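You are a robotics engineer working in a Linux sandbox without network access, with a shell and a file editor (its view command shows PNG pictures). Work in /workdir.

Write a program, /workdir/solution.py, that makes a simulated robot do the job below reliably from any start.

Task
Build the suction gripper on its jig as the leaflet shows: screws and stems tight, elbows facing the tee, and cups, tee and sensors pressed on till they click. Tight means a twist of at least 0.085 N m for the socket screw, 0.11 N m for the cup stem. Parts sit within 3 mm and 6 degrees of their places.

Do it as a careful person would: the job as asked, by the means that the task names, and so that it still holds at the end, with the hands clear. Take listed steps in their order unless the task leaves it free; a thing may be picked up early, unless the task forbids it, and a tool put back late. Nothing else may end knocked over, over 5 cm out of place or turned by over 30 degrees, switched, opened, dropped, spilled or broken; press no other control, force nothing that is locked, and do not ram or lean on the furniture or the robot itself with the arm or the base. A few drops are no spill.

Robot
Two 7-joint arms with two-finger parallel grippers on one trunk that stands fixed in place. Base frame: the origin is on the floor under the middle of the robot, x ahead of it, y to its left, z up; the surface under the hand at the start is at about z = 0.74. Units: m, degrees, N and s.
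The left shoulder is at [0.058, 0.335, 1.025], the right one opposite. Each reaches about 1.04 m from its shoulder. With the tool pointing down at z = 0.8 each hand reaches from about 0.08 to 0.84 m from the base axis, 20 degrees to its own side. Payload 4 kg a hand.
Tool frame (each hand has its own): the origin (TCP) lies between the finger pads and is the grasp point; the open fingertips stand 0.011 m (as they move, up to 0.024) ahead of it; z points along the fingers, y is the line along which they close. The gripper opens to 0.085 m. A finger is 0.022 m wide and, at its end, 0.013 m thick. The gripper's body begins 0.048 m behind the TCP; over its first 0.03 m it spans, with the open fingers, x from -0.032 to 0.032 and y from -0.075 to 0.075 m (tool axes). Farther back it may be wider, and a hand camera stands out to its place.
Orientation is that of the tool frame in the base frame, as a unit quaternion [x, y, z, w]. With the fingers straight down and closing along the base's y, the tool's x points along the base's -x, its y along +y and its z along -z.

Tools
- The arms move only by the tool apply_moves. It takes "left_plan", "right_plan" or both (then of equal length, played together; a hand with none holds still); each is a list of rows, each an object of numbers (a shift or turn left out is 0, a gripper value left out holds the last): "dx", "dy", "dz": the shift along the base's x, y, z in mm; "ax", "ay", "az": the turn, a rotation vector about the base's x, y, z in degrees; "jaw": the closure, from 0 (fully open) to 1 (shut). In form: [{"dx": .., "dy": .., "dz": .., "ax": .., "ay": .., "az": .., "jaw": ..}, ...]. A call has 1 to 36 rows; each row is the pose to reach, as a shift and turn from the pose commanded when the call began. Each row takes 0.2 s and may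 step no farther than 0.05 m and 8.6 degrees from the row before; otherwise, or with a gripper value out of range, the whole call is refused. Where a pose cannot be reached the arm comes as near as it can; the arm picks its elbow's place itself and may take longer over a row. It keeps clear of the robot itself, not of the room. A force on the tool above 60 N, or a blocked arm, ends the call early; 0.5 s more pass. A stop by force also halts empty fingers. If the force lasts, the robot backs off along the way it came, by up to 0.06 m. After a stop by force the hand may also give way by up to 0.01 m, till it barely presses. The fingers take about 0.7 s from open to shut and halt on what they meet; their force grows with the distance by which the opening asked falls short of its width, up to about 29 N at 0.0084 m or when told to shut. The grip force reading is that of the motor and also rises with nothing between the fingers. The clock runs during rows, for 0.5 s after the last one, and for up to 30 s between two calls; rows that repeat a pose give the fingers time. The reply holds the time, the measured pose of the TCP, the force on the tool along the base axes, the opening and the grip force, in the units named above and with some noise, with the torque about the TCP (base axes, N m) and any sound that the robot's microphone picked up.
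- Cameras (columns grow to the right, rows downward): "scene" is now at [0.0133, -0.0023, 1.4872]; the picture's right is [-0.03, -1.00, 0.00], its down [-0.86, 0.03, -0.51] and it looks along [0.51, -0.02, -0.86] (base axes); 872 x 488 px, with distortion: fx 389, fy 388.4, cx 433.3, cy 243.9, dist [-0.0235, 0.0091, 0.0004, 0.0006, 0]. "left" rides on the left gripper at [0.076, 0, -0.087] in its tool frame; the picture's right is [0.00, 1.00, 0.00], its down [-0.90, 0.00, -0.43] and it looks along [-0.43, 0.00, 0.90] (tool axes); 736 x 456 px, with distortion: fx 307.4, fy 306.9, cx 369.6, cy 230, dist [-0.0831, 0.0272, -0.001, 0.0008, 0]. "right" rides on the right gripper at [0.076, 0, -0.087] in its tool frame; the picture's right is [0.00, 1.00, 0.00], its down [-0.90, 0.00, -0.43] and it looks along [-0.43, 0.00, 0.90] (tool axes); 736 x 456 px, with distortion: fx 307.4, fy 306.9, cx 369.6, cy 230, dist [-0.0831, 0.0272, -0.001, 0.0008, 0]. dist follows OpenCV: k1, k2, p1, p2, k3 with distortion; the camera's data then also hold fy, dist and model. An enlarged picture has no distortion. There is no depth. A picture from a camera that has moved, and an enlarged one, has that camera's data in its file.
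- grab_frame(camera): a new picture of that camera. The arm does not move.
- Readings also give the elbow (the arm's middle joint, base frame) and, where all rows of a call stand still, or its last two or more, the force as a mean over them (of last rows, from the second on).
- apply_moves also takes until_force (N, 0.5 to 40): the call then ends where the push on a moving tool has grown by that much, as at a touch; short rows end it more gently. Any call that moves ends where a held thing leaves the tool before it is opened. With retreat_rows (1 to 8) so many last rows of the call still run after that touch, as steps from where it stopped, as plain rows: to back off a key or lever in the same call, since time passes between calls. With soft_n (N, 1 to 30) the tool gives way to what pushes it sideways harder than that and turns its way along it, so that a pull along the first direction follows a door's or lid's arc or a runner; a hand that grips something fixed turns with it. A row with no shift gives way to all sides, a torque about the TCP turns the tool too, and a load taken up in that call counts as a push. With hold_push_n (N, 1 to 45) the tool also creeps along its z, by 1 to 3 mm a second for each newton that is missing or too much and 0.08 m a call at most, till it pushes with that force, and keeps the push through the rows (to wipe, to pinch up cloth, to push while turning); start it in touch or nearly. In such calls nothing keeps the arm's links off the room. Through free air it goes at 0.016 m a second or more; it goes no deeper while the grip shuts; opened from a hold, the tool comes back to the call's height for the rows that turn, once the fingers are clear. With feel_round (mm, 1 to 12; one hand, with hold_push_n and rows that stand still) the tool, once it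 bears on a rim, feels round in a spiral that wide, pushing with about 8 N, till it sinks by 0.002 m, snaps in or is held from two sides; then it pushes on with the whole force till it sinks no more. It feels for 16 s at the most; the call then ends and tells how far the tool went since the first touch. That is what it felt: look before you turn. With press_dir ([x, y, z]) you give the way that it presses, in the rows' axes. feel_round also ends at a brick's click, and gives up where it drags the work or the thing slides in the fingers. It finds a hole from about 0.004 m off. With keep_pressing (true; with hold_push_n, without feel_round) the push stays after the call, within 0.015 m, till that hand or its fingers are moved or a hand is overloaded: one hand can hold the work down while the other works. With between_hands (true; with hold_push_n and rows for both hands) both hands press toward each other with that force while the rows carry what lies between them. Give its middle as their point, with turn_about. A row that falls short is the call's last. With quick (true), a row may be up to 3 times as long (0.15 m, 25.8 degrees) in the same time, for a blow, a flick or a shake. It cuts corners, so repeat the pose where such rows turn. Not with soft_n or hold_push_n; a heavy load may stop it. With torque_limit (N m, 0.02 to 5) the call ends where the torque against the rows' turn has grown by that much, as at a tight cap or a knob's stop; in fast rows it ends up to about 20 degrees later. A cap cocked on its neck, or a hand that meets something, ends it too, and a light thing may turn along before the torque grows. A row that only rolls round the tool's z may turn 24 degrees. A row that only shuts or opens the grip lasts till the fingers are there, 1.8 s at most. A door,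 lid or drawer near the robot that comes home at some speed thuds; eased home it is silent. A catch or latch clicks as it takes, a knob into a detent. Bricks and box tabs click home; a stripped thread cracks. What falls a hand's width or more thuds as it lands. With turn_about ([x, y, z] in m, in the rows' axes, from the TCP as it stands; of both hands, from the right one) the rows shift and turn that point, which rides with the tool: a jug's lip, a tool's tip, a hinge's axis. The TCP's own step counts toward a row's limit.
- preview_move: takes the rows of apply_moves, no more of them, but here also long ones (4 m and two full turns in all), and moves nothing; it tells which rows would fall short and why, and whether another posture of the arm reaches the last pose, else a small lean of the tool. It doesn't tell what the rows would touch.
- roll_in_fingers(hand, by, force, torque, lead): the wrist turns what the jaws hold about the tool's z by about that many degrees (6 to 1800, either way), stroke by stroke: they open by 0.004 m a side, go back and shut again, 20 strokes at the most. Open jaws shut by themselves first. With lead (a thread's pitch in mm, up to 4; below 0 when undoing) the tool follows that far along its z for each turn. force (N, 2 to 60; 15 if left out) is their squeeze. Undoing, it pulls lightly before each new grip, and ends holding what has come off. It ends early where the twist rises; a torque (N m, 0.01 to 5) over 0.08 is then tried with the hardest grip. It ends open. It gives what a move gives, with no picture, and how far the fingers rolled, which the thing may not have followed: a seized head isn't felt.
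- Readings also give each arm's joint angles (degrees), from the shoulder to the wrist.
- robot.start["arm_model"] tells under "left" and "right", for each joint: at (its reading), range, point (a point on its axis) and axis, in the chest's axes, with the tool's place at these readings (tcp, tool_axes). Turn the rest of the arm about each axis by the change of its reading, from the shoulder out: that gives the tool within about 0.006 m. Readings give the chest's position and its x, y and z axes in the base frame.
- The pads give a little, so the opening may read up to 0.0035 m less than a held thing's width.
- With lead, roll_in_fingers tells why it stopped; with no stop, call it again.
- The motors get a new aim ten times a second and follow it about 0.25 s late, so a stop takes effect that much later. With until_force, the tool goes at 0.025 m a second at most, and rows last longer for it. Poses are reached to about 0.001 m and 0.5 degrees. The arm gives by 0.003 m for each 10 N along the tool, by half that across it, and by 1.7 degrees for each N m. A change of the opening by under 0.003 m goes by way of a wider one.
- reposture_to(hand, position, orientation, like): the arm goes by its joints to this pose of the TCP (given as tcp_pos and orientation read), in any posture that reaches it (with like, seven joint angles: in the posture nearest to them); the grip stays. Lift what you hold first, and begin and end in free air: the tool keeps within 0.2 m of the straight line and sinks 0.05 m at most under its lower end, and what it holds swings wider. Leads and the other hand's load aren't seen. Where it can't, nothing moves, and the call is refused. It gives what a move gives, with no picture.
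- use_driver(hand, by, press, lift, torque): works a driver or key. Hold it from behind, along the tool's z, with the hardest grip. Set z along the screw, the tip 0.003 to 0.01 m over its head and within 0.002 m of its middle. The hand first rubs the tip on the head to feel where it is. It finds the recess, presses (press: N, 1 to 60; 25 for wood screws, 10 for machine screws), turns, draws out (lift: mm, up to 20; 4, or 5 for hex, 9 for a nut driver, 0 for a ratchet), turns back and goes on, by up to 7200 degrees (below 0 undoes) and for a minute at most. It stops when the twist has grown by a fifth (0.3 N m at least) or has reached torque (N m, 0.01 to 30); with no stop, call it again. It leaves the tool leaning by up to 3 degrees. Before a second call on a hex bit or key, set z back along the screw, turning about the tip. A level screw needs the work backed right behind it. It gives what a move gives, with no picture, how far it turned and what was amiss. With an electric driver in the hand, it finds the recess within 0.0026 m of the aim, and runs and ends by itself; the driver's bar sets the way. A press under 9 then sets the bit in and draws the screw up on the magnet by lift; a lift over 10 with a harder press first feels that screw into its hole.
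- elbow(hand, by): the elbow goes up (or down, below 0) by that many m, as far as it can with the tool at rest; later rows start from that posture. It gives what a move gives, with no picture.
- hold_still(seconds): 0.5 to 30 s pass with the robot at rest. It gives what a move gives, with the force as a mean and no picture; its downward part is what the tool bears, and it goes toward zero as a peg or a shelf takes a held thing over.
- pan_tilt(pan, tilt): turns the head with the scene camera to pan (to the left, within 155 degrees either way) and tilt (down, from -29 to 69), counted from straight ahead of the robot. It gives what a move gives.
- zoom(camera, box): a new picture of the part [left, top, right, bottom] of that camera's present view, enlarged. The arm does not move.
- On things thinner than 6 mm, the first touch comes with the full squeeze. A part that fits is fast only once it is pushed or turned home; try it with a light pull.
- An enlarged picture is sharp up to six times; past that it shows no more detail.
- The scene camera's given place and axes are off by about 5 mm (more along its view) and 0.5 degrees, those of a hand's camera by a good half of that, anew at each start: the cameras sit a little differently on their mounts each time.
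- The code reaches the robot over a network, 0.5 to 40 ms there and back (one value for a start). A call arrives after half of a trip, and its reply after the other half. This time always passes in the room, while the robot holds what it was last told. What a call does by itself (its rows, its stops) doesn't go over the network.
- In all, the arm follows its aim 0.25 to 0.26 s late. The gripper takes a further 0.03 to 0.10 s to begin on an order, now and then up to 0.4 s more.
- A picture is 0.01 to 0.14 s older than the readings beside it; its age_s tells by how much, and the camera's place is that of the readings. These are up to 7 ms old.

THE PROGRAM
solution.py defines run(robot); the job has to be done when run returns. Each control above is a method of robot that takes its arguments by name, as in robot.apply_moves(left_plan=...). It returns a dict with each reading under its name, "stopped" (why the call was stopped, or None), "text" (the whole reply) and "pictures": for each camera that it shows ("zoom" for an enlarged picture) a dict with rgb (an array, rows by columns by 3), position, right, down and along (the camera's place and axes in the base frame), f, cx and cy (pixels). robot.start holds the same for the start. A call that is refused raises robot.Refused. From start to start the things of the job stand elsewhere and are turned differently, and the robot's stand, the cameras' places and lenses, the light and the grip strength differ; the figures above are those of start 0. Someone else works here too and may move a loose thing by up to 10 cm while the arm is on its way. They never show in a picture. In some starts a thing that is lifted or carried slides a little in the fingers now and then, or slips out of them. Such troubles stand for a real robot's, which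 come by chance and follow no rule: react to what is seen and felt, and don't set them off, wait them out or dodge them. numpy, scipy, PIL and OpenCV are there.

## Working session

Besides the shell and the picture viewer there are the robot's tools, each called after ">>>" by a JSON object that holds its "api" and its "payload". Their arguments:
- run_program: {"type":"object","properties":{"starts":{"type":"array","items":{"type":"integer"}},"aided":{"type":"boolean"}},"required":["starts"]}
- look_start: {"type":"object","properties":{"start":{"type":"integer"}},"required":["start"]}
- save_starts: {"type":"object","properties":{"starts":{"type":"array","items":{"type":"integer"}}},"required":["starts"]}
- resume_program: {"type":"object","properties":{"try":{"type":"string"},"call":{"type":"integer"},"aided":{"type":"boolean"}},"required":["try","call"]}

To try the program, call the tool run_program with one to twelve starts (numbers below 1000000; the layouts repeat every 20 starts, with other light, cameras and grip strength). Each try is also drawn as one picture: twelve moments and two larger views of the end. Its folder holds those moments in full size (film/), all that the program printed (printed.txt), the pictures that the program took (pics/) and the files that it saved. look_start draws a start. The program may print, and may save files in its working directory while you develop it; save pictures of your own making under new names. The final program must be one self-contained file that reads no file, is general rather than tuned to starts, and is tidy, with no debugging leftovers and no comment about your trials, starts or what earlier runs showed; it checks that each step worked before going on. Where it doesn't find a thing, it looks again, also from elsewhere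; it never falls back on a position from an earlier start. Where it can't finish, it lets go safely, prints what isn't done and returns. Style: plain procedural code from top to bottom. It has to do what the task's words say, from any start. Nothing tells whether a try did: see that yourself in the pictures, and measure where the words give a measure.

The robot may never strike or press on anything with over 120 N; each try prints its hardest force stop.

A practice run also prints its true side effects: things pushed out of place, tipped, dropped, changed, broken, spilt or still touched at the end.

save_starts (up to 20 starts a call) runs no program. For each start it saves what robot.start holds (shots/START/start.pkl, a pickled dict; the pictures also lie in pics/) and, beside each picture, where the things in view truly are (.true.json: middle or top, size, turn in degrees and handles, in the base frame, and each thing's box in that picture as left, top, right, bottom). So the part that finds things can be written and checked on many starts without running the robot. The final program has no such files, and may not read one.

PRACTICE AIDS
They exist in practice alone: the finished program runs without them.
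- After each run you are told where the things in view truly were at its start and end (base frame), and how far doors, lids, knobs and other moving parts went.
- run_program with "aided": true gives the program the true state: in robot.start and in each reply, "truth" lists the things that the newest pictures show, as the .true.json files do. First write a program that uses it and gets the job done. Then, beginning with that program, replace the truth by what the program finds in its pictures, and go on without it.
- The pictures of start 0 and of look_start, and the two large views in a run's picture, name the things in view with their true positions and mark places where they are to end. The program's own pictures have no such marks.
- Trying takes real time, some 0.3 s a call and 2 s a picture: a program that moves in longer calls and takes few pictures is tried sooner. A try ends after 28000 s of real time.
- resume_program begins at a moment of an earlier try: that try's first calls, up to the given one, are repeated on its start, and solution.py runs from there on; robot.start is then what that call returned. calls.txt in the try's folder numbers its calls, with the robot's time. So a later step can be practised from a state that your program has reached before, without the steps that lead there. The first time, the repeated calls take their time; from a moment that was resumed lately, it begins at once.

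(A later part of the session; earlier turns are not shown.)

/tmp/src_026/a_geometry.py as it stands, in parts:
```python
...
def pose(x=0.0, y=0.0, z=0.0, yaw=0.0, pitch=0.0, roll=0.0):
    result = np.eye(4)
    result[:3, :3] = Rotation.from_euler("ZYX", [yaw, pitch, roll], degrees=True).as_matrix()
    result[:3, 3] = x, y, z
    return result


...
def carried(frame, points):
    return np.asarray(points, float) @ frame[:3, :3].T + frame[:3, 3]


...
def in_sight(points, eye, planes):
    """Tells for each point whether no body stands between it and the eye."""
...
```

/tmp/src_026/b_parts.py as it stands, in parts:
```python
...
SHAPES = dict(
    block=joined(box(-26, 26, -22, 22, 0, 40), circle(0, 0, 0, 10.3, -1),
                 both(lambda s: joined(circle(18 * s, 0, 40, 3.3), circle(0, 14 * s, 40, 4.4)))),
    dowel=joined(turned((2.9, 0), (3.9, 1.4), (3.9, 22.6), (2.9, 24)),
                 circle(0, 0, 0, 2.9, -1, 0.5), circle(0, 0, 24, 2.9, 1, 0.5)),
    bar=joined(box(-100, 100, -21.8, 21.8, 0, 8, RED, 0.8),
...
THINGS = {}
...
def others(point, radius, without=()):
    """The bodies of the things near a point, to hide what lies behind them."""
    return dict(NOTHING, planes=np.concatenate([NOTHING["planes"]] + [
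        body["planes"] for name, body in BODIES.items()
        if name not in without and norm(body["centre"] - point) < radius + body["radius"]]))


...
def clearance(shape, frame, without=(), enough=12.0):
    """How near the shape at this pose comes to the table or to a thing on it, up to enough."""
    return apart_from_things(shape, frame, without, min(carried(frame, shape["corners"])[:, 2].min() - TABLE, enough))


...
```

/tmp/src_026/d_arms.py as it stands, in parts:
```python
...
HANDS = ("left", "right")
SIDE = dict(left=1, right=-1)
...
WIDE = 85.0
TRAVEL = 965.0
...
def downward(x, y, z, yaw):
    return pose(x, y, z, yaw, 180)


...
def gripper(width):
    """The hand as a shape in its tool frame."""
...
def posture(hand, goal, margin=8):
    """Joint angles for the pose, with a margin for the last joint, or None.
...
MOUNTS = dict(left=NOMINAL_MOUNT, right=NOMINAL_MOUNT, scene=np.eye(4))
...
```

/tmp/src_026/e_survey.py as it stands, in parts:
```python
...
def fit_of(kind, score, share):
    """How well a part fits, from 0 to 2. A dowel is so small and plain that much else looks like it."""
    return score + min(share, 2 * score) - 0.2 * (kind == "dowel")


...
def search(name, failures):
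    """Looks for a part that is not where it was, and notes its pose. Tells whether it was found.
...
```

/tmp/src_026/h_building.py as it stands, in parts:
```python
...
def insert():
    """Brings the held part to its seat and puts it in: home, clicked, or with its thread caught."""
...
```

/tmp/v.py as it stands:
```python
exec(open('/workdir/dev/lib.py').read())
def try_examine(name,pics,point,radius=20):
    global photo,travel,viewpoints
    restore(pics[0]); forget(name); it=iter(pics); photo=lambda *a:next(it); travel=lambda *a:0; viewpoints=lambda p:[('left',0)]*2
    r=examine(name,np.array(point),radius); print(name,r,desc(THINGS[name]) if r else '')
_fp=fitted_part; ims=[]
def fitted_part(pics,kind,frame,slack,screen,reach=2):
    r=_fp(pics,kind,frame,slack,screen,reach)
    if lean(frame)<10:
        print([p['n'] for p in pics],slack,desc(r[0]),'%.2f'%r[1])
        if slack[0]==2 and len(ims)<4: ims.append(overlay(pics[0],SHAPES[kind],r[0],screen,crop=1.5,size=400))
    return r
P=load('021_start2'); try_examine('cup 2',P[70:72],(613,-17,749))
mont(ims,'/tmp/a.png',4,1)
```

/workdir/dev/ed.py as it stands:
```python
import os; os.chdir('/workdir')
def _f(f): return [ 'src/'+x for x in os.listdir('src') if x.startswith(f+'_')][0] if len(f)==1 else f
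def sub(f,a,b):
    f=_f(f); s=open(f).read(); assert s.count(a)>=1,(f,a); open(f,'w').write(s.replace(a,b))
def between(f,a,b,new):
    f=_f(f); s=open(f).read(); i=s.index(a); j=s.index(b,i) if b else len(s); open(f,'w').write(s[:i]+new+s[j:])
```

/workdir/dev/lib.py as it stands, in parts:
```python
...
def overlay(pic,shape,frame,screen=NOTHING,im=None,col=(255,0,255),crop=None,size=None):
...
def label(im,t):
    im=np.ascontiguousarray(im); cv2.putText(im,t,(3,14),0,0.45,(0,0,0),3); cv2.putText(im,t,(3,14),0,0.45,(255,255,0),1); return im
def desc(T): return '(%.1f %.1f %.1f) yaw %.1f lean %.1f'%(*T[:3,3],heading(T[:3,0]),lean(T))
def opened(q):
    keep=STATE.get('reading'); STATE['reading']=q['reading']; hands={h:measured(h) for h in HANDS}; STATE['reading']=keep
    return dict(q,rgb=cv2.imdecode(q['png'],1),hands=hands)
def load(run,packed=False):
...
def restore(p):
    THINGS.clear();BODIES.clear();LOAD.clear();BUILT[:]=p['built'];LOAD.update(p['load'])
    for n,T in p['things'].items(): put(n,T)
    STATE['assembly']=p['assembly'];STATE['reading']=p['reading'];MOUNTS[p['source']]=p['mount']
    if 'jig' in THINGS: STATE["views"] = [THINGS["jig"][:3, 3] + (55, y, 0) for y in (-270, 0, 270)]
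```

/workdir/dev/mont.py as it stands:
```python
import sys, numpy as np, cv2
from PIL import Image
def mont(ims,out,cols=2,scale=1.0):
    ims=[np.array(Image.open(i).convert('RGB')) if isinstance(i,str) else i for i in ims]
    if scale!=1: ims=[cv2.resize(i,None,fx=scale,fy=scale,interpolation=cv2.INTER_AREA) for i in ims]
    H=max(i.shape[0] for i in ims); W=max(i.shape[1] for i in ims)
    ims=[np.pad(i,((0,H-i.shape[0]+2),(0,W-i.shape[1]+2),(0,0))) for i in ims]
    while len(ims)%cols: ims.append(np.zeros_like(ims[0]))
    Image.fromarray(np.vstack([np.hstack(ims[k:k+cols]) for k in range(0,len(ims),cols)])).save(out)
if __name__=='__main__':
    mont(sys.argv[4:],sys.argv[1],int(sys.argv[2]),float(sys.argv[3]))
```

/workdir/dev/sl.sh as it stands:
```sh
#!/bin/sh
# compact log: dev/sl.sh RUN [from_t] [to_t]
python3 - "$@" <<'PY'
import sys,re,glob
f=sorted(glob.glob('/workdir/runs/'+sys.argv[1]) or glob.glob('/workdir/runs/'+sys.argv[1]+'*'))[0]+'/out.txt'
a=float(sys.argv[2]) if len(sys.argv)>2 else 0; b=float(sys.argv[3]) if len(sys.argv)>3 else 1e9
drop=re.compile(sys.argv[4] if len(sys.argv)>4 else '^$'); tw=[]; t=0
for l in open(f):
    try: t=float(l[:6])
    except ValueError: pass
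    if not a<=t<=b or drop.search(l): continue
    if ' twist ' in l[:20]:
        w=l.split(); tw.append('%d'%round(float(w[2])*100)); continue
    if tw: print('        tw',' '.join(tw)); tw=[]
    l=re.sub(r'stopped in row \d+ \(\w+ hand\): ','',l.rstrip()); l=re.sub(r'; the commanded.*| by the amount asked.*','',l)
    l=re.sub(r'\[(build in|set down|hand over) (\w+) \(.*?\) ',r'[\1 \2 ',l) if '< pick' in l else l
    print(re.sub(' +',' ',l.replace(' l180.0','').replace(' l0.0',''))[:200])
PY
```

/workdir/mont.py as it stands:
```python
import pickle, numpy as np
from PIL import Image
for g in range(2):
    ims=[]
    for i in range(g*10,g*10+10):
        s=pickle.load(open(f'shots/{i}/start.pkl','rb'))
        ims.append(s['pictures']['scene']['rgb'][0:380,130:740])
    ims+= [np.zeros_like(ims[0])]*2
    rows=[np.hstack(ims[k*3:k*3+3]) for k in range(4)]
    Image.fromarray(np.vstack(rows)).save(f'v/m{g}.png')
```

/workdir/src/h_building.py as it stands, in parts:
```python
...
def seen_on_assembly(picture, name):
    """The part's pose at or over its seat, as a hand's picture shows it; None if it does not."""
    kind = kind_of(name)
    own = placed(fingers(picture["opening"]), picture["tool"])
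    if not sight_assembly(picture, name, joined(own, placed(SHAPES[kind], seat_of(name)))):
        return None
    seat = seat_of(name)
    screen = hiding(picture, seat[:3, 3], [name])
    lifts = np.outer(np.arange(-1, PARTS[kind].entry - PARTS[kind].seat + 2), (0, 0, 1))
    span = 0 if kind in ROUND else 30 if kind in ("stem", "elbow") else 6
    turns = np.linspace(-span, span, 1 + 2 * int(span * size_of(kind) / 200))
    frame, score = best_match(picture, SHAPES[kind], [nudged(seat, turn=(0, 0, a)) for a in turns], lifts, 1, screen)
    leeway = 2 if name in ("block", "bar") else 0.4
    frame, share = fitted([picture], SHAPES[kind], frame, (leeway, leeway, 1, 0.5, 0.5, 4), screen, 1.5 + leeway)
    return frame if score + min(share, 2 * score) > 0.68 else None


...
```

```bash
cd /workdir && grep -n "build_in #" runs/026_start46/out.txt | cut -c1-60; dev/sl.sh 026_start46 1030 1420 'fit |find_loose|spots' | cut -c1-190 | head -90
```

```text
27:  23.1 > build_in #24 block
49:  86.5 > build_in #41 dowel 1
87: 181.2 > build_in #90 dowel 2
153: 360.4 > build_in #174 bar
227: 589.0 > build_in #272 screw 1
275: 840.7 > build_in #363 screw 2
317:1036.0 > build_in #437 stem 1
495:1719.7 > build_in #744 stem 2
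        tw 9 14 16
1032.0 < tighten = True
1033.9 < ended screw 2 TRUE [1.3, 0.1, 0.0] y60.0 t0
1036.0 < build_in = True 15s
1036.0 > build_in #437 stem 1
1036.0 < choose_grip stem 1 = [build in left (432.4 265.6 799.4 y69.1) 8.88 14]
1048.8 < look left stem 1 = True (432.2 267.0 747.0 y9.3) TRUE [-0.2, -1.0, 0.0] y-81.0 t0
1053.0 < pick stem 1 [build in left 8.88 14] = True
1053.0 < way_out left = [[0, 0, 4] [0, 0, 14]]
1054.6 > insert #446
1059.6 FORCED drop stem 1 at (134.7 14.8 95.3 y-85.4 l0.2)
1059.6 < carry (458.5 -55.1 891.8 y59.0) = False
1059.6 < insert = False
1059.6 > search #449 stem 1 []
1074.6 > examine #453 stem 1 [446.0, 143.4, 746.0]
1084.8 < examine = [1.28 (441.7 153.6 751.1 y27.4 l98.0)] TRUE [0.3, -1.6, 0.3] y104.0 t98 7s
1084.8 < search = True 7s
1084.8 < choose_grip stem 1 = [set down left (446.1 134.5 766.8 y-80.8 l165.0) 20.01 14]
1098.2 < look left stem 1 = True (441.5 153.4 751.1 y27.5 l98.0) TRUE [0.6, -1.3, 0.3] y104.0 t98
1102.3 < pick stem 1 [set down left 20.01 14] = True
1102.3 < way_out left = [[0, 0, 4] [-2.1, 12.8, 58.6]]
1106.4 > set_down #470
1115.7 < carry (650.9 304.4 797.3 y-125.9 l165.0) 20 = True
1121.4 < set_down = None 5s
1121.4 > search #474 stem 1 []
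1127.6 > examine #478 stem 1 [657.4, 312.1, 746.0]
1137.9 > examine #486 stem 1 [647.5, 300.5, 747.7] False
1167.7 < examine = [1.10 (660.9 320.5 753.2 y-16.9 l100.2)] TRUE [-0.4, -1.0, -0.8] y55.0 t98 17s
1167.7 < examine = [1.10 (660.9 320.5 753.2 y-16.9 l100.2)] TRUE [-0.4, -1.0, -0.8] y55.0 t98 33s
1167.7 < search = True 34s
1167.7 < choose_grip stem 1 = [hand over left (653.9 309.8 768.2 y-123.2) 19.50 14]
1191.2 < look left stem 1 = True (660.9 319.6 753.2 y-18.3 l100.2) TRUE [0.1, -0.4, -0.8] y55.0 t98
1195.3 < pick stem 1 [hand over left 19.50 14] = True
1195.3 < way_out left = [[0, 0, 4] [0, 0, 14]]
1197.0 > hand_over #503
1205.1 < carry (499.7 -235.7 849.0 y-89.7 l124.8) = True
1224.8 < hand_over = True
1224.8 > insert #512
1232.5 < carry (458.5 -55.1 891.4 y177.9) = True
1232.5 < measure_load pic83 = None (-0.1 0.1 52.3 y59.5 l179.5) prior (0.0 -0.0 52.4 y58.9) TRUE [-0.2, -0.2, 0.0] y87.0 t0
1232.5 < sight_assembly pic83 stem 1 . = True
1236.8 < push_down 12.50 5 = None foot (458.4 -54.7 820.7 y119.0 l0.3)
1244.9 ! #518 right (457.8 -55.2 873.1 y-116.8 l179.6) F [0.5, -0.8, 3.0] op 8.80 {'hold_push_n': 4.0}
1252.7 < is_fast right = False
1261.2 < start_thread right = False
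1263.2 < measure_load pic84 = None (-0.1 0.0 52.3 y59.5 l179.5) prior (0.0 -0.0 52.4 y58.9) TRUE [0.2, 0.5, 0.9] y88.0 t1
1263.2 < sight_assembly pic84 stem 1 . = True
1267.4 < push_down 12.50 5 = None foot (458.6 -55.0 821.5 y119.4 l0.2)
1275.4 ! #533 right (458.1 -55.9 873.0 y-116.4 l179.5) F [-1.2, -2.6, 3.9] op 8.80 {'hold_push_n': 4.0}
1283.2 < is_fast right = False
1291.5 < start_thread right = False
1293.5 < measure_load pic85 = None (-0.0 0.0 52.3 y58.9 l179.5) prior (0.0 -0.0 52.4 y58.9) TRUE [0.7, 0.0, 0.7] y88.0 t1
1293.5 < sight_assembly pic85 stem 1 . = True
1296.8 ! #547 right (458.3 -55.0 881.5 y178.6 l179.3) F [0.1, -0.2, 1.1] op 8.80 force
1296.8 < push_down 12.50 5 = None foot (459.0 -54.8 829.2 y119.7 l0.3)
1302.7 ! #548 right (459.4 -57.0 873.5 y178.6 l178.5) F [-0.2, 0.7, 0.4] op 8.80 it sank and bears again, or is held from two sides one {'hold_push_n': 9.0, 'feel_round': 3.0}
1310.8 ! #549 right (461.2 -56.3 874.0 y-116.8 l178.4) F [-0.3, 0.4, 4.2] op 8.80 {'hold_push_n': 4.0}
1318.6 < is_fast right = False
1327.0 < start_thread right = False
1328.9 < measure_load pic86 = None (0.0 0.0 52.4 y59.9 l179.9) prior (0.0 -0.0 52.4 y58.9) TRUE [-0.2, -0.5, 1.1] y89.0 t1
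1328.9 < sight_assembly pic86 stem 1 . = True
1332.9 < push_down 12.50 5 = None foot (460.7 -55.0 821.3 y121.9 l0.5)
1341.0 ! #564 right (460.7 -55.2 872.7 y-113.4 l179.9) F [-0.6, -1.3, 5.1] op 8.80 {'hold_push_n': 4.0}
1348.8 < is_fast right = False
1357.2 < start_thread right = False
1359.2 < measure_load pic87 = None (0.0 0.0 52.3 y59.3 l179.7) prior (0.0 -0.0 52.4 y58.9) TRUE [0.1, -1.0, 0.8] y92.0 t1
1359.2 < sight_assembly pic87 stem 1 . = True
1363.3 < push_down 12.50 5 = None foot (459.8 -55.3 821.6 y120.6 l0.2)
1371.4 ! #579 right (458.7 -54.8 873.6 y-115.3) F [-0.3, -1.0, 3.1] op 8.80 {'hold_push_n': 4.0}
1379.2 < is_fast right = False
1387.6 < start_thread right = False
1389.7 < measure_load pic88 = None (-0.0 0.0 52.3 y59.0 l179.9) prior (0.0 -0.0 52.4 y58.9) TRUE [0.0, 0.2, 1.1] y90.0 t0
1389.7 < sight_assembly pic88 stem 1 . = True
1393.7 < push_down 12.50 5 = None foot (459.2 -55.0 821.1 y119.8 l0.2)
1401.8 ! #594 right (459.8 -56.2 873.5 y-116.7 l179.7) F [-0.2, -0.3, 4.5] op 8.80 {'hold_push_n': 4.0}
1409.6 < is_fast right = False
1417.9 < start_thread right = False
1419.9 < measure_load pic89 = None (0.0 0.0 52.3 y59.3 l179.6) prior (0.0 -0.0 52.4 y58.9) TRUE [0.3, -0.3, -0.4] y89.0 t1
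1419.9 < sight_assembly pic89 stem 1 . = True
```

```bash
cd /workdir && for n in 40 42 45 46 48 50; do echo == $n; grep -h "examine = \|look .* bar\|seen_on.*bar" runs/026_start$n/out.txt | awk '{print}' | grep -n "t1[0-9][0-9]\|bar" | grep "bar" | cut -c1-220; done; cat dev/lib.py dev/crop.py dev/v.py
```

```text
== 40
11: 606.7   < look left bar = True (563.1 36.7 756.0 y71.9 l0.0) TRUE [-2.1, -0.7, -0.0] y-108.0 t0 
12: 620.4   < seen_on_assembly pic63 bar = None seat (411.0 50.8 822.0 y91.2 l0.0) TRUE [95.0, -10.8, -82.0] y-99.0 t180 
13: 627.6   < seen_on_assembly pic64 bar = None seat (410.6 49.8 822.0 y91.2 l0.0) TRUE [95.4, -9.8, -82.0] y-99.0 t180 
15: 669.8   < look left bar = True (507.4 40.2 740.0 y81.5 l0.0) TRUE [-1.4, -0.2, -0.0] y-99.0 t180 
17: 745.5   < look right bar = True (367.1 -149.8 740.4 y171.3 l0.9)  
18: 759.5   < seen_on_assembly pic73 bar = None seat (409.3 49.5 822.0 y91.2 l0.0) TRUE [-16.3, -127.5, -70.0] y82.0 t173 
19: 774.3   < seen_on_assembly pic74 bar = None seat (410.3 49.3 822.0 y91.2 l0.0) TRUE [-17.3, -127.3, -70.0] y82.0 t173 
21: 820.3   < look right bar = True (393.7 -76.4 752.3 y-98.0 l6.4) TRUE [-0.6, -1.1, -0.2] y82.0 t173 
23: 855.2   < look right bar = True (378.9 -77.4 753.9 y82.3 l6.5) TRUE [0.1, -2.2, -1.9] y82.0 t173 
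24: 894.6   < seen_on_assembly pic85 bar = (410.9 50.7 821.4 y91.2 l0.3) seat (410.2 50.5 822.0 y91.2 l0.0) TRUE [-0.2, -0.5, 0.0] y91.0 t180 
== 42
6: 424.9   < look left bar = True (545.2 -48.4 756.0 y98.0 l0.0) TRUE [-0.2, 0.4, 0.0] y-82.0 t0 
8: 483.3   < look left bar = True (543.3 -46.2 752.9 y97.8 l1.0) TRUE [1.8, -0.8, 3.1] y-82.0 t0 
== 45
6: 390.0   < look right bar = True (598.9 -72.3 756.0 y82.9 l0.0) TRUE [0.1, -0.7, 0.0] y-97.0 t0 
8: 445.9   < look right bar = True (598.2 -72.3 756.0 y83.2 l0.0) TRUE [-0.2, -0.7, 0.0] y-97.0 t0 
10: 526.9   < look right bar = True (541.5 -37.7 748.0 y89.3 l20.8) TRUE [0.0, -1.3, 0.2] y-91.0 t21 
12: 594.4   < look right bar = True (649.9 -298.5 740.0 y-0.2 l0.0) TRUE [-0.9, -0.5, 0.0] y180.0 t0 
13: 612.9   < seen_on_assembly pic53 bar = (460.3 -0.2 821.7 y89.2 l0.3) seat (459.6 0.0 822.0 y89.4 l0.0) TRUE [0.4, -0.0, 0.0] y-91.0 t0 
== 46
5: 380.0   < look left bar = True (587.2 25.4 756.0 y91.6 l0.0) TRUE [0.8, -0.4, -0.0] y-88.0 t0 
7: 434.7   < look left bar = True (586.2 25.0 756.0 y91.2 l0.0) TRUE [-0.2, 0.0, 0.0] y-89.0 t0 
8: 447.7   < seen_on_assembly pic44 bar = None seat (461.1 0.7 822.0 y91.6 l0.0) TRUE [53.9, 4.3, -66.0] y-83.0 t180 
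9: 455.0   < seen_on_assembly pic45 bar = None seat (460.0 0.0 822.0 y91.6 l0.0) TRUE [55.0, 5.0, -66.0] y-83.0 t180 
11: 503.0   < look left bar = True (514.2 4.6 756.0 y96.8 l0.0) TRUE [0.8, 0.4, 0.0] y-83.0 t180 
13: 571.7   < look right bar = True (455.6 -248.1 740.3 y97.1 l0.6) TRUE [-0.5, -1.9, -0.3] y-83.0 t180 
14: 589.0   < seen_on_assembly pic55 bar = (460.2 0.2 821.2 y91.5 l0.2) seat (460.2 0.4 822.0 y91.6 l0.0) TRUE [-0.2, -0.4, 0.0] y-88.0 t180 
== 48
28: 909.9   < look left bar = True (470.6 -67.0 756.0 y84.8 l0.0) TRUE [-1.6, 1.0, 0.0] y-95.0 t0 
30:1004.4   < look left bar = True (471.7 -64.8 756.0 y84.9 l0.0) TRUE [-0.7, -1.2, 0.0] y-95.0 t0 
32:1109.0   < look right bar = True (472.8 -66.1 756.0 y84.3 l0.0) TRUE [-0.8, -0.9, 0.0] y-96.0 t0 
33:1139.5   < seen_on_assembly pic112 bar = (360.4 -50.1 821.7 y89.2 l0.2) seat (360.5 -50.2 822.0 y89.2 l0.0) TRUE [-0.5, 0.2, 0.0] y-91.0 t0 
== 50
22: 702.6   < look left bar = True (522.4 49.4 756.0 y86.8 l0.0) TRUE [0.6, 0.6, -0.0] y-93.0 t0 
24: 769.4   < look right bar = True (521.0 46.4 751.4 y-92.9 l1.2) TRUE [-2.0, 3.6, 4.6] y-93.0 t0 
26: 857.3   < look left bar = True (521.6 51.3 752.3 y-92.9 l1.3) TRUE [0.5, -1.3, 3.7] y-93.0 t0 
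28: 914.8   < look right bar = True (551.0 -250.5 740.0 y132.4 l0.0) TRUE [0.0, -1.5, -0.0] y-48.0 t0 
29: 950.0   < seen_on_assembly pic96 bar = (359.4 50.1 821.2 y88.3 l0.2) seat (359.1 50.1 822.0 y88.3 l0.0) TRUE [0.9, 0.9, 0.0] y88.0 t0 
import sys,pickle,glob,json,time
sys.path.insert(0,'/workdir/dev')
from mont import mont
for _f in sorted(glob.glob('/workdir/src/[a-z]_*.py')): exec(compile(open(_f).read(),_f,'exec'))
np.set_printoptions(suppress=True,precision=2,linewidth=170)
def oldpic(entry):
    import fit as F
    q=F.corr(entry); c=np.eye(4); c[:3,:3]=np.stack([q['right'],q['down'],q['along']],1); c[:3,3]=q['position']*1000
    return dict(rgb=q['rgb'],camera=c,f=q['f'],centre=np.array([q['cx'],q['cy']]))
def overlay(pic,shape,frame,screen=NOTHING,im=None,col=(255,0,255),crop=None,size=None):
    im=pic['rgb'].copy() if im is None else im
    e=outline(shape,frame,pic['camera'][:3,3],screen,1500); px=drawn(pic,e,frame)[0] if len(e) else np.zeros((0,2))
    k=1;o=np.zeros(2)
    if crop:
        c=project(pic,carried(frame,shape['corners'])); m=(c.min(0)+c.max(0))/2; half=np.ptp(c,axis=0).max()/2*crop; k=size/2/half; o=m-half
        im=cv2.warpAffine(im,np.array([[k,0,-o[0]*k],[0,k,-o[1]*k]]),(size,size),flags=cv2.INTER_CUBIC)
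    for u,v in (px-o)*k:
        if abs(u)<5000 and abs(v)<5000: cv2.circle(im,(int(round(u*16)),int(round(v*16))),14,col,-1,cv2.LINE_AA,4)
    return im
def label(im,t):
    im=np.ascontiguousarray(im); cv2.putText(im,t,(3,14),0,0.45,(0,0,0),3); cv2.putText(im,t,(3,14),0,0.45,(255,255,0),1); return im
def desc(T): return '(%.1f %.1f %.1f) yaw %.1f lean %.1f'%(*T[:3,3],heading(T[:3,0]),lean(T))
def opened(q):
    keep=STATE.get('reading'); STATE['reading']=q['reading']; hands={h:measured(h) for h in HANDS}; STATE['reading']=keep
    return dict(q,rgb=cv2.imdecode(q['png'],1),hands=hands)
def load(run,packed=False):
    run=sorted(glob.glob('/workdir/runs/'+run) or glob.glob('/workdir/runs/'+run+'*'))[0] if not run.startswith('/') else run
    out=[]
    with open(run+'/pics.pkl','rb') as f:
        while True:
            try: q=pickle.load(f)
            except EOFError: break
            q['size']=np.array(cv2.imdecode(q['png'],1).shape[1::-1]); out.append(q if packed else opened(q))
    return out
class FakeRobot:
    class Refused(Exception): pass
    start={'arm_model':pickle.load(open('/workdir/runs/016_start0/arm.pkl','rb')),'chest position':[0.0006,0.0002,1.0254],'pictures':pickle.load(open('/workdir/shots/0/start.pkl','rb'))['pictures']}
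STATE['robot']=FakeRobot()
def restore(p):
    THINGS.clear();BODIES.clear();LOAD.clear();BUILT[:]=p['built'];LOAD.update(p['load'])
    for n,T in p['things'].items(): put(n,T)
    STATE['assembly']=p['assembly'];STATE['reading']=p['reading'];MOUNTS[p['source']]=p['mount']
    if 'jig' in THINGS: STATE["views"] = [THINGS["jig"][:3, 3] + (55, y, 0) for y in (-270, 0, 270)]
# dev/crop.py run:x,y,z[:pic[:span]] ... -> v.png crops round a point
import sys; sys.path.insert(0,'/workdir/dev')
from lib import *
ims=[]; C={}
for a in sys.argv[1:]:
    w=a.split(':'); P=C.setdefault(w[0],None) or load(w[0]); C[w[0]]=P; pos=np.array(w[1].split(','),float)
    p=P[int(w[2])]; c=project(p,pos); k=300/(float(w[3] if len(w)>3 else 110)*pixels_per_mm(p,pos))
    ims.append(label(cv2.warpAffine(p['rgb'],np.array([[k,0,150-c[0]*k],[0,k,150-c[1]*k]]),(300,300)),w[0][-2:]+' pic%s %s'%(w[2],p['tag'][:9])))
while len(ims)%4: ims.append(ims[0]*0)
cv2.imwrite('/workdir/v.png',np.vstack([np.hstack(ims[i:i+4]) for i in range(0,len(ims),4)])[...,::-1])
# view pics: dev/v.py RUN 'i j k' [cols] [scale] [o: overlay]
import sys; sys.path.insert(0,'/workdir/dev')
from lib import *
P=load(sys.argv[1]); ims=[]
for i in map(int,sys.argv[2].split()):
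    p=P[i]; restore(p); im=p['rgb'].copy()
    if len(sys.argv)>5:
        for n,T in THINGS.items():
            if n not in('neighbour','leaflet'): im=overlay(p,SHAPES[kind_of(n)],T,others(T[:3,3],100,[n]),im)
        if LOAD and p['source']==LOAD['hand'] and p['opening']<LOAD['width']+2: im=overlay(p,SHAPES[kind_of(LOAD['name'])],p['tool']@LOAD['pose'],im=im,col=(0,255,255))
    s=float(sys.argv[4]) if len(sys.argv)>4 else 1
    ims.append(label(cv2.resize(im,(int(736*s),int(456*s)),interpolation=cv2.INTER_AREA),'%d %s'%(i,p['tag'])))
c=int(sys.argv[3]) if len(sys.argv)>3 else 2
while len(ims)%c: ims.append(ims[0]*0)
cv2.imwrite('/workdir/v.png',np.vstack([np.hstack(ims[i:i+c]) for i in range(0,len(ims),c)])[...,::-1])
```

```bash
cd /workdir && grep -n "fit matched" runs/026_start46/out.txt | sed -n 5,12p | cut -c1-120; grep -n "fit matched" runs/026_start40/out.txt | awk '$2>590 && $2<900' | cut -c1-120;
```

```text
114: 251.2      fit matched pic32 (437.8 20.0 759.9 y74.3 l90.0) 1.12
128: 293.4      fit matched pic36 (650.4 185.8 743.6 y121.3 l89.3) 1.46
155: 380.0      fit matched pic39 (587.2 25.4 756.0 y91.6 l0.0) 1.83
169: 434.7      fit matched pic43 (586.2 25.0 756.0 y91.2 l0.0) 1.67
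194: 503.0      fit matched pic49 (514.2 4.6 756.0 y96.8 l0.0) 1.49
207: 571.7      fit matched pic53 (455.6 -248.1 740.3 y97.1 l0.6) 1.46
229: 612.2      fit matched pic56 (377.5 257.3 745.0 y9.1 l0.0) 1.67
245: 682.7      fit matched pic62 (390.8 247.8 756.8 y146.0 l82.0) 1.40
230: 606.7      fit matched pic62 (563.1 36.7 756.0 y71.9 l0.0) 1.75
255: 669.8      fit matched pic68 (507.4 40.2 740.0 y81.5 l0.0) 1.17
269: 745.5      fit matched pic72 (367.1 -149.8 740.4 y171.3 l0.9) 1.61
294: 820.3      fit matched pic78 (393.7 -76.4 752.3 y-98.0 l6.4) 1.48
308: 855.2      fit matched pic82 (378.9 -77.4 753.9 y82.3 l6.5) 1.28
```

```bash
cd /workdir && cat > /tmp/a.py <<'E'
import sys; sys.path.insert(0,'/workdir/dev')
from lib import *
A=load('026_start46',True); B=load('026_start40',True)
ims=[label(cv2.resize(opened(P[i])['rgb'],(560,347)),str(i)) for P,i in ((A,43),(A,49),(A,53),(A,55),(B,62),(B,72))]
cv2.imwrite('/workdir/v.png',np.vstack([np.hstack(ims[i:i+2]) for i in range(0,6,2)])[...,::-1])
E
OMP_NUM_THREADS=1 python3 /tmp/a.py
```

```text
(no output)
```

View /workdir/v.png

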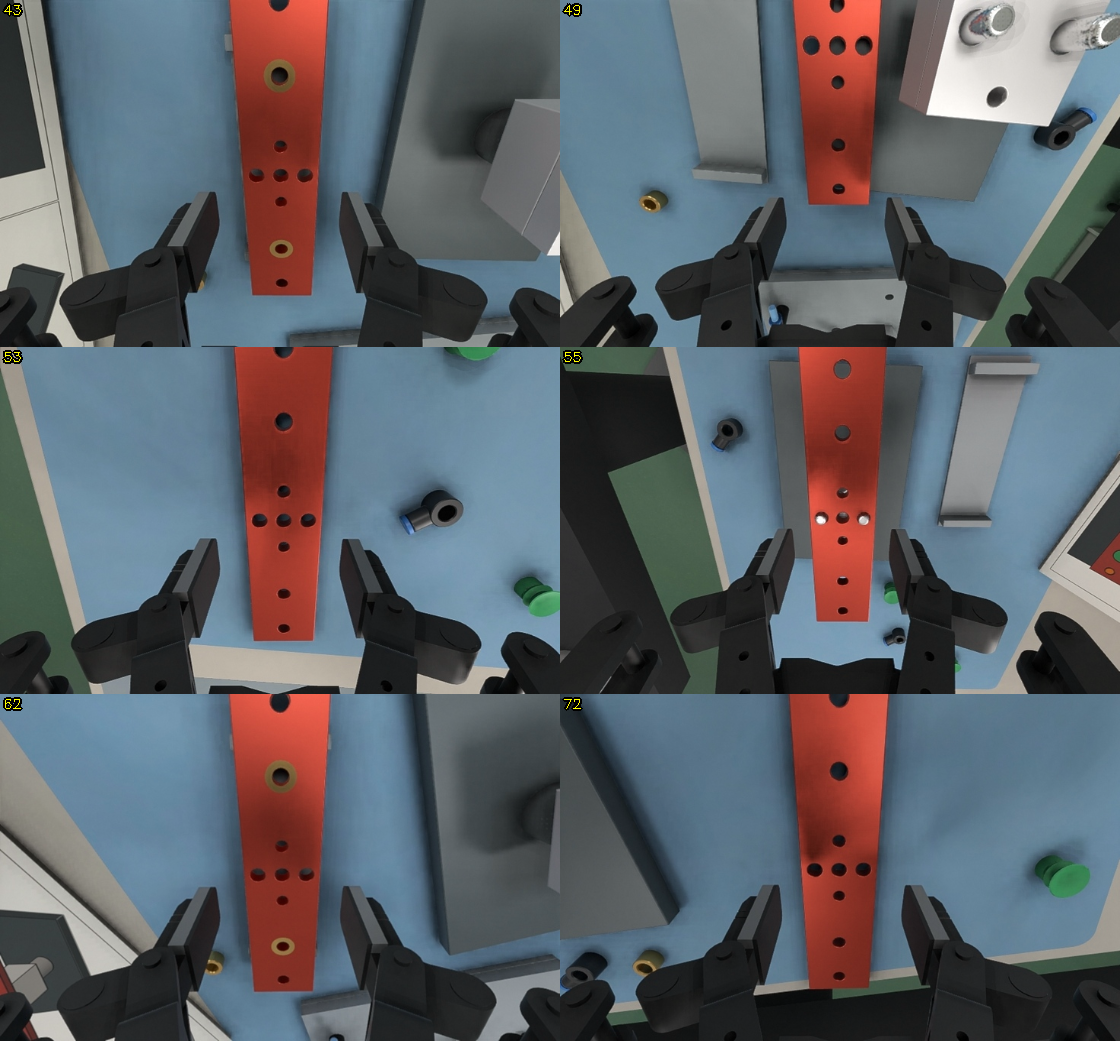

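```bash
cd /workdir; dev/sl.sh 026_start45 352 376 'xxx' | cut -c1-190; echo; grep -n "build_in #" runs/026_start49/out.txt | sed -n 5,6p; dev/sl.sh 026_start49 215 320 'fit |measure_load|sight_a' | cut -c1-190 | head -40
```

```text
 358.3 fit matched pic37 (481.0 163.8 745.0 y1.3) 1.25
 358.3 < look left dowel 2 = True (481.0 163.8 745.0 y1.3) TRUE [0.0, 0.2, 0.0] y-89.0 t0
 362.4 < pick dowel 2 [build in left 7.80 14] = True
 362.4 < way_out left = [[0, 0, 4] [0, 0, 14]]
 364.0 > insert #171
 369.3 FORCED drop dowel 2 at (0.4 13.9 95.0 y-45.7 l0.2)
 369.3 < carry (445.9 0.4 869.9 y-30.5) = False
 369.3 < insert = False
 371.2 fit sight_assembly [pic38] share 0.69
 371.2 < sight_assembly pic38 dowel 2 . = True
 371.2 fit match seen_on_assembly 0.30
 371.2 fit seen_on_assembly [pic38] share 0.40
 371.2 < seen_on_assembly pic38 dowel 2 = (447.0 0.2 808.9 y89.4) seat (447.0 0.2 810.0 y89.4) TRUE [27.0, -0.2, 0.0] y17.0 t180
 371.2 < inspect left dowel 2 1 = (447.0 0.2 808.9 y89.4)
 371.2 < build_in = True
 371.2 > build_in #177 bar
 371.2 < choose_grip bar = [build in right (597.8 -73.8 779.4 y83.0) 43.60 14]

120: 185.3 > build_in #95 screw 1
150: 318.5 > build_in #154 screw 2
 219.2 ! #109 left (460.6 -69.3 859.9 y126.6 l179.5) F [-3.4, 2.5, 3.7] op 8.40 {'hold_push_n': 4.0}
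 225.8 < is_fast left = True
 225.8 < start_thread left = True
 225.8 < insert = True
 225.8 > run_down #115 left screw 1
 291.0 < run_down = None
 291.0 > tighten #131 left screw 1
 311.2 ! #144 left (462.9 -73.2 855.0 y-77.7 l179.7) F [0.0, -0.3, 0.1] op 9.80 the torque grew
        tw 3 8 11 15 14
 314.9 < tighten = True
 316.7 < ended screw 1 TRUE [-1.8, 0.6, 0.0] y-163.0 t0
 318.5 < build_in = True
 318.5 > build_in #154 screw 2
 318.5 < choose_grip screw 2 = [build in left (363.7 232.5 783.9 y43.4) 9.60 14]
```

```bash
cd /workdir && grep -n "°" dev/ev.py; sed -n 131,152p runs/026_start49/calls.txt | cut -c1-220; grep -h "ended screw" runs/026_start*/out.txt | cut -c1-80 | head -30; grep -A1 "ended screw 1" runs/026_start49/out.txt | head -2; grep "seen_on_assembly.* bar\|seen_on_assembly.* block" runs/026_start49/out.txt | cut -c1-200
```

```text
28:        if m and y0 is not None: ev.append('%d°'%((y0-float(m.group(2))+(180 if m.group(1)=='stem' else 0))%360-(180 if m.group(1)=='stem' else 0))); y0=None
131 291.0 s apply_moves
132 293.0 s apply_moves
133 295.1 s apply_moves
134 296.3 s apply_moves
135 297.4 s apply_moves
136 299.9 s apply_moves
137 300.9 s apply_moves
138 302.8 s apply_moves
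139 303.8 s apply_moves
140 306.1 s apply_moves
141 307.4 s apply_moves
142 309.2 s apply_moves
143 310.3 s apply_moves
144 311.2 s apply_moves
145 311.9 s apply_moves
146 312.6 s apply_moves
147 313.4 s apply_moves
148 314.1 s apply_moves
149 314.9 s apply_moves
150 315.8 s apply_moves
151 316.7 s apply_moves
152 316.8 s zoom
1195.3  < ended screw 1 TRUE [-0.5, -0.2, 0.0] y11.0 t0
1514.3  < ended screw 2 TRUE [0.6, -0.7, 0.0] y50.0 t0
 314.1  < ended screw 1 TRUE [-0.2, -0.3, 0.0] y67.0 t0
 491.8  < ended screw 2 TRUE [0.2, -0.3, 0.0] y55.0 t0
 393.0  < ended screw 1 TRUE [-0.5, -0.2, 0.0] y60.0 t0
 577.6  < ended screw 2 TRUE [0.8, -1.0, 0.0] y3.0 t0
 289.7  < ended screw 1 TRUE [-0.9, -0.4, 0.0] y53.0 t0
 424.6  < ended screw 2 TRUE [0.7, -2.1, 0.0] y-7.0 t0
 816.5  < ended screw 1 TRUE [-0.5, 0.4, 0.0] y70.0 t0
 838.5  < ended screw 1 TRUE [-1.2, -0.5, 0.0] y-39.0 t0
1033.9  < ended screw 2 TRUE [1.3, 0.1, 0.0] y60.0 t0
 338.7  < ended screw 1 TRUE [-0.9, -0.2, 0.0] y21.0 t0
 512.5  < ended screw 2 TRUE [0.1, -0.0, 0.0] y89.0 t0
1445.7  < ended screw 1 TRUE [0.1, 0.1, 0.0] y110.0 t0
1755.7  < ended screw 2 TRUE [1.6, -0.5, 0.0] y135.0 t0
 316.7  < ended screw 1 TRUE [-1.8, 0.6, 0.0] y-163.0 t0
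 459.6  < ended screw 2 TRUE [0.7, 0.1, 0.0] y64.0 t0
1310.7  < ended screw 1 TRUE [-1.1, -0.8, 0.0] y-161.0 t0
1846.8  < ended screw 2 TRUE [0.7, -1.1, 0.0] y-2.0 t0
 335.4  < ended screw 1 TRUE [-0.4, 0.1, 0.0] y65.0 t0
 470.9  < ended screw 2 TRUE [0.6, 0.4, 0.0] y61.0 t0
 316.7  < ended screw 1 TRUE [-1.8, 0.6, 0.0] y-163.0 t0
 318.5 < build_in = True 
  92.3   < seen_on_assembly pic16 block = (460.4 -50.0 780.4 y90.3 l0.2) seat (460.2 -49.6 782.0 y90.3 l0.0) TRUE [-0.2, -0.4, 0.0] y-90.0 t0 
 185.3   < seen_on_assembly pic26 bar = (460.6 -51.2 820.8 y91.7 l0.3) seat (459.8 -50.6 822.0 y91.5 l0.0) TRUE [1.2, -0.4, 0.0] y-89.0 t0 
```

```bash
cd /workdir && cat > dev/t31.py <<'E'
# seen_on_assembly statistics: score, share, truth offset
import re,glob,sys,collections,numpy as np
R=collections.defaultdict(list)
for f in sorted(glob.glob('/workdir/runs/02[2-9]*/out.txt')+glob.glob('/workdir/runs/03*/out.txt')):
    sc=sh=None
    for l in open(f):
        m=re.search(r'fit match seen_on_assembly ([\d.-]+)',l)
        if m: sc=float(m[1])
        m=re.search(r'fit seen_on_assembly .* share ([\d.]+)',l)
        if m: sh=float(m[1])
        m=re.search(r'< seen_on_assembly (pic\d+) (\w+).* TRUE \[(.*)\]',l)
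        if m and sc is not None:
            o=np.array(m[3].split(','),float); there=np.hypot(*o[:2])<(8.5 if m[2]=='elbow' else 3.5) and -3<o[2]<35
            R[m[2],there].append((sc+min(sh,2*sc),f.split('/')[-2][1:].replace('start','')+':'+m[1][3:],o[2])); sc=None
for k in sorted(R):
    v=sorted(R[k],reverse=not k[1]); print(k,len(v),' '.join('%.2f(%s%s)'%(a,b,'' if abs(z)<2 or not k[1] else ' z%d'%z) for a,b,z in v[:7]),'| med %.2f'%np.median([a for a,*_ in v]))
E
python3 dev/t31.py
```

```text
('bar', np.False_) 15 0.32(25_32:104) 0.24(26_40:73) 0.24(23_20:74) 0.21(26_46:45) 0.15(25_30:77) 0.12(26_46:44) 0.12(25_32:103) | med 0.09
('bar', np.True_) 54 1.06(23_16:74 z12) 1.15(22_8:92) 1.21(22_11:64) 1.26(22_11:63) 1.41(22_13:77) 1.47(22_6:70) 1.48(22_12:67) | med 1.68
('block', np.False_) 8 0.42(23_27:13) 0.18(25_32:16) 0.18(23_27:18) 0.16(25_32:15) 0.15(25_30:15) 0.12(23_27:19) 0.09(25_30:16) | med 0.16
('block', np.True_) 48 1.29(25_32:40) 1.48(26_40:24) 1.55(26_42:16) 1.61(22_7:13) 1.64(22_14:13) 1.64(23_22:13) 1.67(23_21:13) | med 1.76
('cup', np.False_) 8 0.53(25_28:79) 0.49(25_34:96) 0.27(25_39:92) 0.24(23_22:95) 0.15(23_22:96) 0.09(25_39:93) 0.09(25_28:80) | med 0.20
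('dowel', np.False_) 19 0.70(26_45:38) 0.61(25_37:85) 0.51(23_20:39) 0.48(25_30:56) 0.47(26_46:27) 0.44(23_27:35) 0.42(26_42:18) | med 0.38
('dowel', np.True_) 88 0.96(22_5:20) 1.00(26_46:38) 1.02(25_36:58) 1.03(26_41:22) 1.05(23_24:19) 1.09(26_50:81) 1.10(22_7:19) | med 1.25
('elbow', np.False_) 4 0.21(23_22:45) 0.18(25_28:45) 0.18(23_18:58) 0.15(25_39:40) | med 0.18
('elbow', np.True_) 75 0.84(23_22:57) 0.86(25_31:67) 0.93(22_8:94) 1.01(25_35:66) 1.10(22_11:65) 1.15(22_11:66) 1.15(22_8:51) | med 1.39
('screw', np.False_) 2 0.15(23_16:80) 0.15(23_16:79) | med 0.15
('screw', np.True_) 2 1.16(26_47:29 z5) 1.39(26_47:30 z5) | med 1.28
('sensor', np.False_) 12 0.39(25_35:169) 0.18(25_33:112) 0.12(25_35:143) 0.09(23_18:112) 0.06(25_35:170) 0.06(25_35:144) 0.06(25_33:113) | med 0.06
('spacer', np.False_) 5 0.36(23_18:75) 0.34(23_19:68) 0.33(25_28:68) 0.24(25_39:66) 0.21(22_9:77) | med 0.33
('spacer', np.True_) 51 1.05(25_29:98) 1.15(22_11:52) 1.17(26_44:65) 1.18(22_13:51) 1.18(22_4:54) 1.18(26_41:71) 1.19(25_28:74) | med 1.28
('stem', np.False_) 6 0.29(25_31:34) 0.24(25_31:35) 0.21(25_32:156) 0.21(26_50:116) 0.15(26_50:117) 0.15(25_32:157) | med 0.21
```

```bash
cd /workdir && python3 - <<'E'
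exec(open('dev/ed.py').read())
sub('h','return frame if score + min(share, 2 * score) > 0.68 else None','return frame if fit_of(kind, score, share) > 0.66 else None')
E
for a in "41 cup 2" "43 stem 1" "50 dowel 1" "49 spacer 2"; do set -- $a; echo "== $a"; awk -v pat="build_in #[0-9]+ $2 $3" '$0~pat{f=1;next} /> build_in/{f=0} f' runs/026_start$1/out.txt | grep "FORCED\|spots\|< examine\|> examine\|thud" | sed -E 's/ +/ /g; s/\.[0-9]\b//g' | cut -c1-150 | head -14; done
```

```text
== 41 cup 2
1181 ! #563 right (480 -115 922 y68 l179) F [-0, 0, 0] op 30.10 heard: thud 
1184 FORCED drop cup 2 at (-15 -20 154 y-21 l0)
1199 spots [pic75]
1207 spots [pic76 pic77 pic78 pic79 pic80 pic81] [645, -132, 750]
1207 > examine #578 cup 2 [645, -131, 750]
1207 < examine = [0.00 None] TRUE [7, -0, 2] y53 t57 
1218 spots [pic82]
1226 spots [pic83]
1234 spots [pic84] [313, -91, 746]
1234 > examine #589 cup 2 [313, -90, 746]
1251 < examine = [0.14 (296 -92 747 y0 l80)] TRUE [154, -62, 124] y-169 t0 8s
1251 spots [pic76 pic77 pic78 pic79 pic80 pic81] [645, -132, 750] [303, -51, 746] [303, -144, 746] [303, -96, 746] [312, 342, 746] [294, 165, 746]
1251 > examine #597 cup 2 [303, -50, 746]
1277 < examine = [0.16 (294 -61 747 y0 l80)] TRUE [157, -93, 124] y-169 t0 8s
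== 43 stem 1
 597 FORCED drop stem 1 at (227 -31 24 y-95 l0)
 614 spots [pic33] [544, 298, 753]
 614 > examine #376 stem 1 [544, 297, 753]
 614 < examine = [0.00 None] TRUE [-2, -1, 19] y-94 t0 
 618 spots [pic34 pic35 pic36 pic37 pic38 pic39] [542, 295, 760] [578, 319, 760] [665, -20, 750] [647, 88, 746]
 618 > examine #384 stem 1 [577, 319, 760]
 634 < examine = [0.26 (530 298 765 y114 l98)] TRUE [-12, -6, 10] y-94 t0 14s
 634 > examine #391 stem 1 [664, -20, 750]
 664 < examine = [0.33 (656 -33 745 y63 l30)] TRUE [-124, 321, 5] y-94 t0 15s
 664 > examine #400 stem 1 [646, 88, 746]
 699 < examine = [0.34 (642 90 748 y95 l90)] TRUE [-124, 203, 23] y-94 t0 15s
 720 spots [pic46]
 728 spots [pic47]
 735 spots [pic48] [363, 66, 746] [372, -6, 746]
== 50 dowel 1
 158 FORCED drop dowel 1 at (123 1 24 y-72 l0)
 165 spots [pic22] [448, 87, 746] [355, 213, 760] [418, 87, 762] [505, 156, 746] [451, 57, 746]
 165 > examine #82 dowel 1 [448, 86, 746]
 177 > examine #90 dowel 1 [445, 72, 743] False
 197 < examine = [0.42 (450 69 741 y173 l29)] TRUE [-38, 155, 5] y-72 t0 5s
 197 < examine = [0.42 (453 63 743 y135 l90)] TRUE [-39, 153, 13] y-72 t0 11s
 197 > examine #98 dowel 1 [355, 212, 760]
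 217 < examine = [0.65 (351 210 745 y0 l0)] TRUE [1, -0, 0] y-59 t0 5s
 217 > examine #106 dowel 1 [418, 86, 762]
 235 < examine = [0.23 (436 70 743 y69 l76)] TRUE [-34, 144, 11] y-72 t0 3s
 235 > examine #114 dowel 1 [505, 155, 746]
 258 < examine = [0.38 (514 149 767 y88 l90)] TRUE [-107, 88, -10] y-72 t0 4s
 258 > examine #122 dowel 1 [451, 56, 746]
 280 < examine = [0.31 (455 66 743 y-173 l90)] TRUE [-39, 153, 13] y-72 t0 3s
== 49 spacer 2
 876 ! #434 right (481 -22 909 y80 l180) F [0, -0, 0] op 24.50 heard: thud 
 878 FORCED drop spacer 2 at (24 -22 143 y-10 l0)
 892 spots [pic57] [453, -87, 836]
 892 > examine #441 spacer 2 [452, -86, 836]
 901 < examine = [0.09 (467 -82 830 y-0 l0)] TRUE [-8, -22, 25] y170 t0 6s
 913 spots [pic60 pic61 pic62 pic63 pic64 pic65] [454, -137, 836] [445, -53, 836] [472, 43, 836] [454, -11, 836] [451, -86, 836] [541, 52, 746]
 913 > examine #457 spacer 2 [453, -137, 836]
 931 < examine = [0.21 (460 -150 747 y-90 l90)] TRUE [38, 108, 13] y122 t0 6s
 931 > examine #464 spacer 2 [444, -53, 836]
 989 < examine = [0.09 (438 -68 837 y178 l90)] TRUE [15, -36, 22] y170 t0 6s
 989 > examine #473 spacer 2 [471, 42, 836]
1039 < examine = [0.05 (448 32 836 y93 l55)] TRUE [50, -83, -78] y122 t0 4s
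1039 > examine #481 spacer 2 [453, -11, 836]
1074 < examine = [0.11 (449 -9 837 y179 l90)] TRUE [14, -95, 22] y170 t0 8s
```

```bash
cd /workdir && cat > /tmp/a.py <<'E'
import sys; sys.path.insert(0,'/workdir/dev')
from lib import *
A=load('026_start41',True); restore(A[81]); print(desc(THINGS['jig']),desc(THINGS['leaflet']))
point=np.array([645,-131,750.])
for hand in HANDS:
  for yaw in (0, 90, 180, 45, 135, -90, -135):
    for back in (55,110):
        goal = downward(*point[:2], TRAVEL - 25, yaw * SIDE[hand]) @ pose(x=back)
        eye = carried(goal, MOUNTS[hand][:3, 3])
        print(hand,yaw,back,posture(hand, goal) is not None, '%.0f'%clearance(gripper(WIDE), goal), in_sight(np.array([point]), eye, others(point, 150)["planes"])[0],eye)
p=opened(A[79]); 
ims=[cv2.resize(overlay(opened(A[i]),SHAPES['leaflet'],THINGS['leaflet']),(600,336)) for i in (79,80)]
cv2.imwrite('/workdir/v.png',np.hstack(ims)[...,::-1])
E
OMP_NUM_THREADS=1 python3 /tmp/a.py
```

```text
(460.1 -99.8 740.0) yaw 90.0 lean 0.0 (679.2 4.0 740.0) yaw -3.5 lean 0.0
left 0 55 False 12 True [ 514. -131. 1027.]
left 0 110 True 12 True [ 459. -131. 1027.]
left 90 55 False 12 True [ 645. -262. 1027.]
left 90 110 False 12 True [ 645. -317. 1027.]
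left 180 55 False 12 True [ 776. -131. 1027.]
left 180 110 False 7 True [ 831. -131. 1027.]
left 45 55 False 12 True [ 552.37 -223.63 1027.  ]
left 45 110 False 12 True [ 513.48 -262.52 1027.  ]
left 135 55 False 12 True [ 737.63 -223.63 1027.  ]
left 135 110 False 1 True [ 776.52 -262.52 1027.  ]
left -90 55 False 12 True [ 645.    0. 1027.]
left -90 110 True 12 True [ 645.   55. 1027.]
left -135 55 False 12 True [ 737.63  -38.37 1027.  ]
left -135 110 False 5 True [ 776.52    0.52 1027.  ]
right 0 55 True 12 True [ 514. -131. 1027.]
right 0 110 True 12 True [ 459. -131. 1027.]
right 90 55 True 12 True [ 645.    0. 1027.]
right 90 110 True 12 True [ 645.   55. 1027.]
right 180 55 True 12 True [ 776. -131. 1027.]
right 180 110 False 7 True [ 831. -131. 1027.]
right 45 55 True 12 True [ 552.37  -38.37 1027.  ]
right 45 110 True 12 True [ 513.48    0.52 1027.  ]
right 135 55 True 12 True [ 737.63  -38.37 1027.  ]
right 135 110 False 5 True [ 776.52    0.52 1027.  ]
right -90 55 True 12 True [ 645. -262. 1027.]
right -90 110 True 12 True [ 645. -317. 1027.]
right -135 55 True 12 True [ 737.63 -223.63 1027.  ]
right -135 110 True 1 True [ 776.52 -262.52 1027.  ]
```

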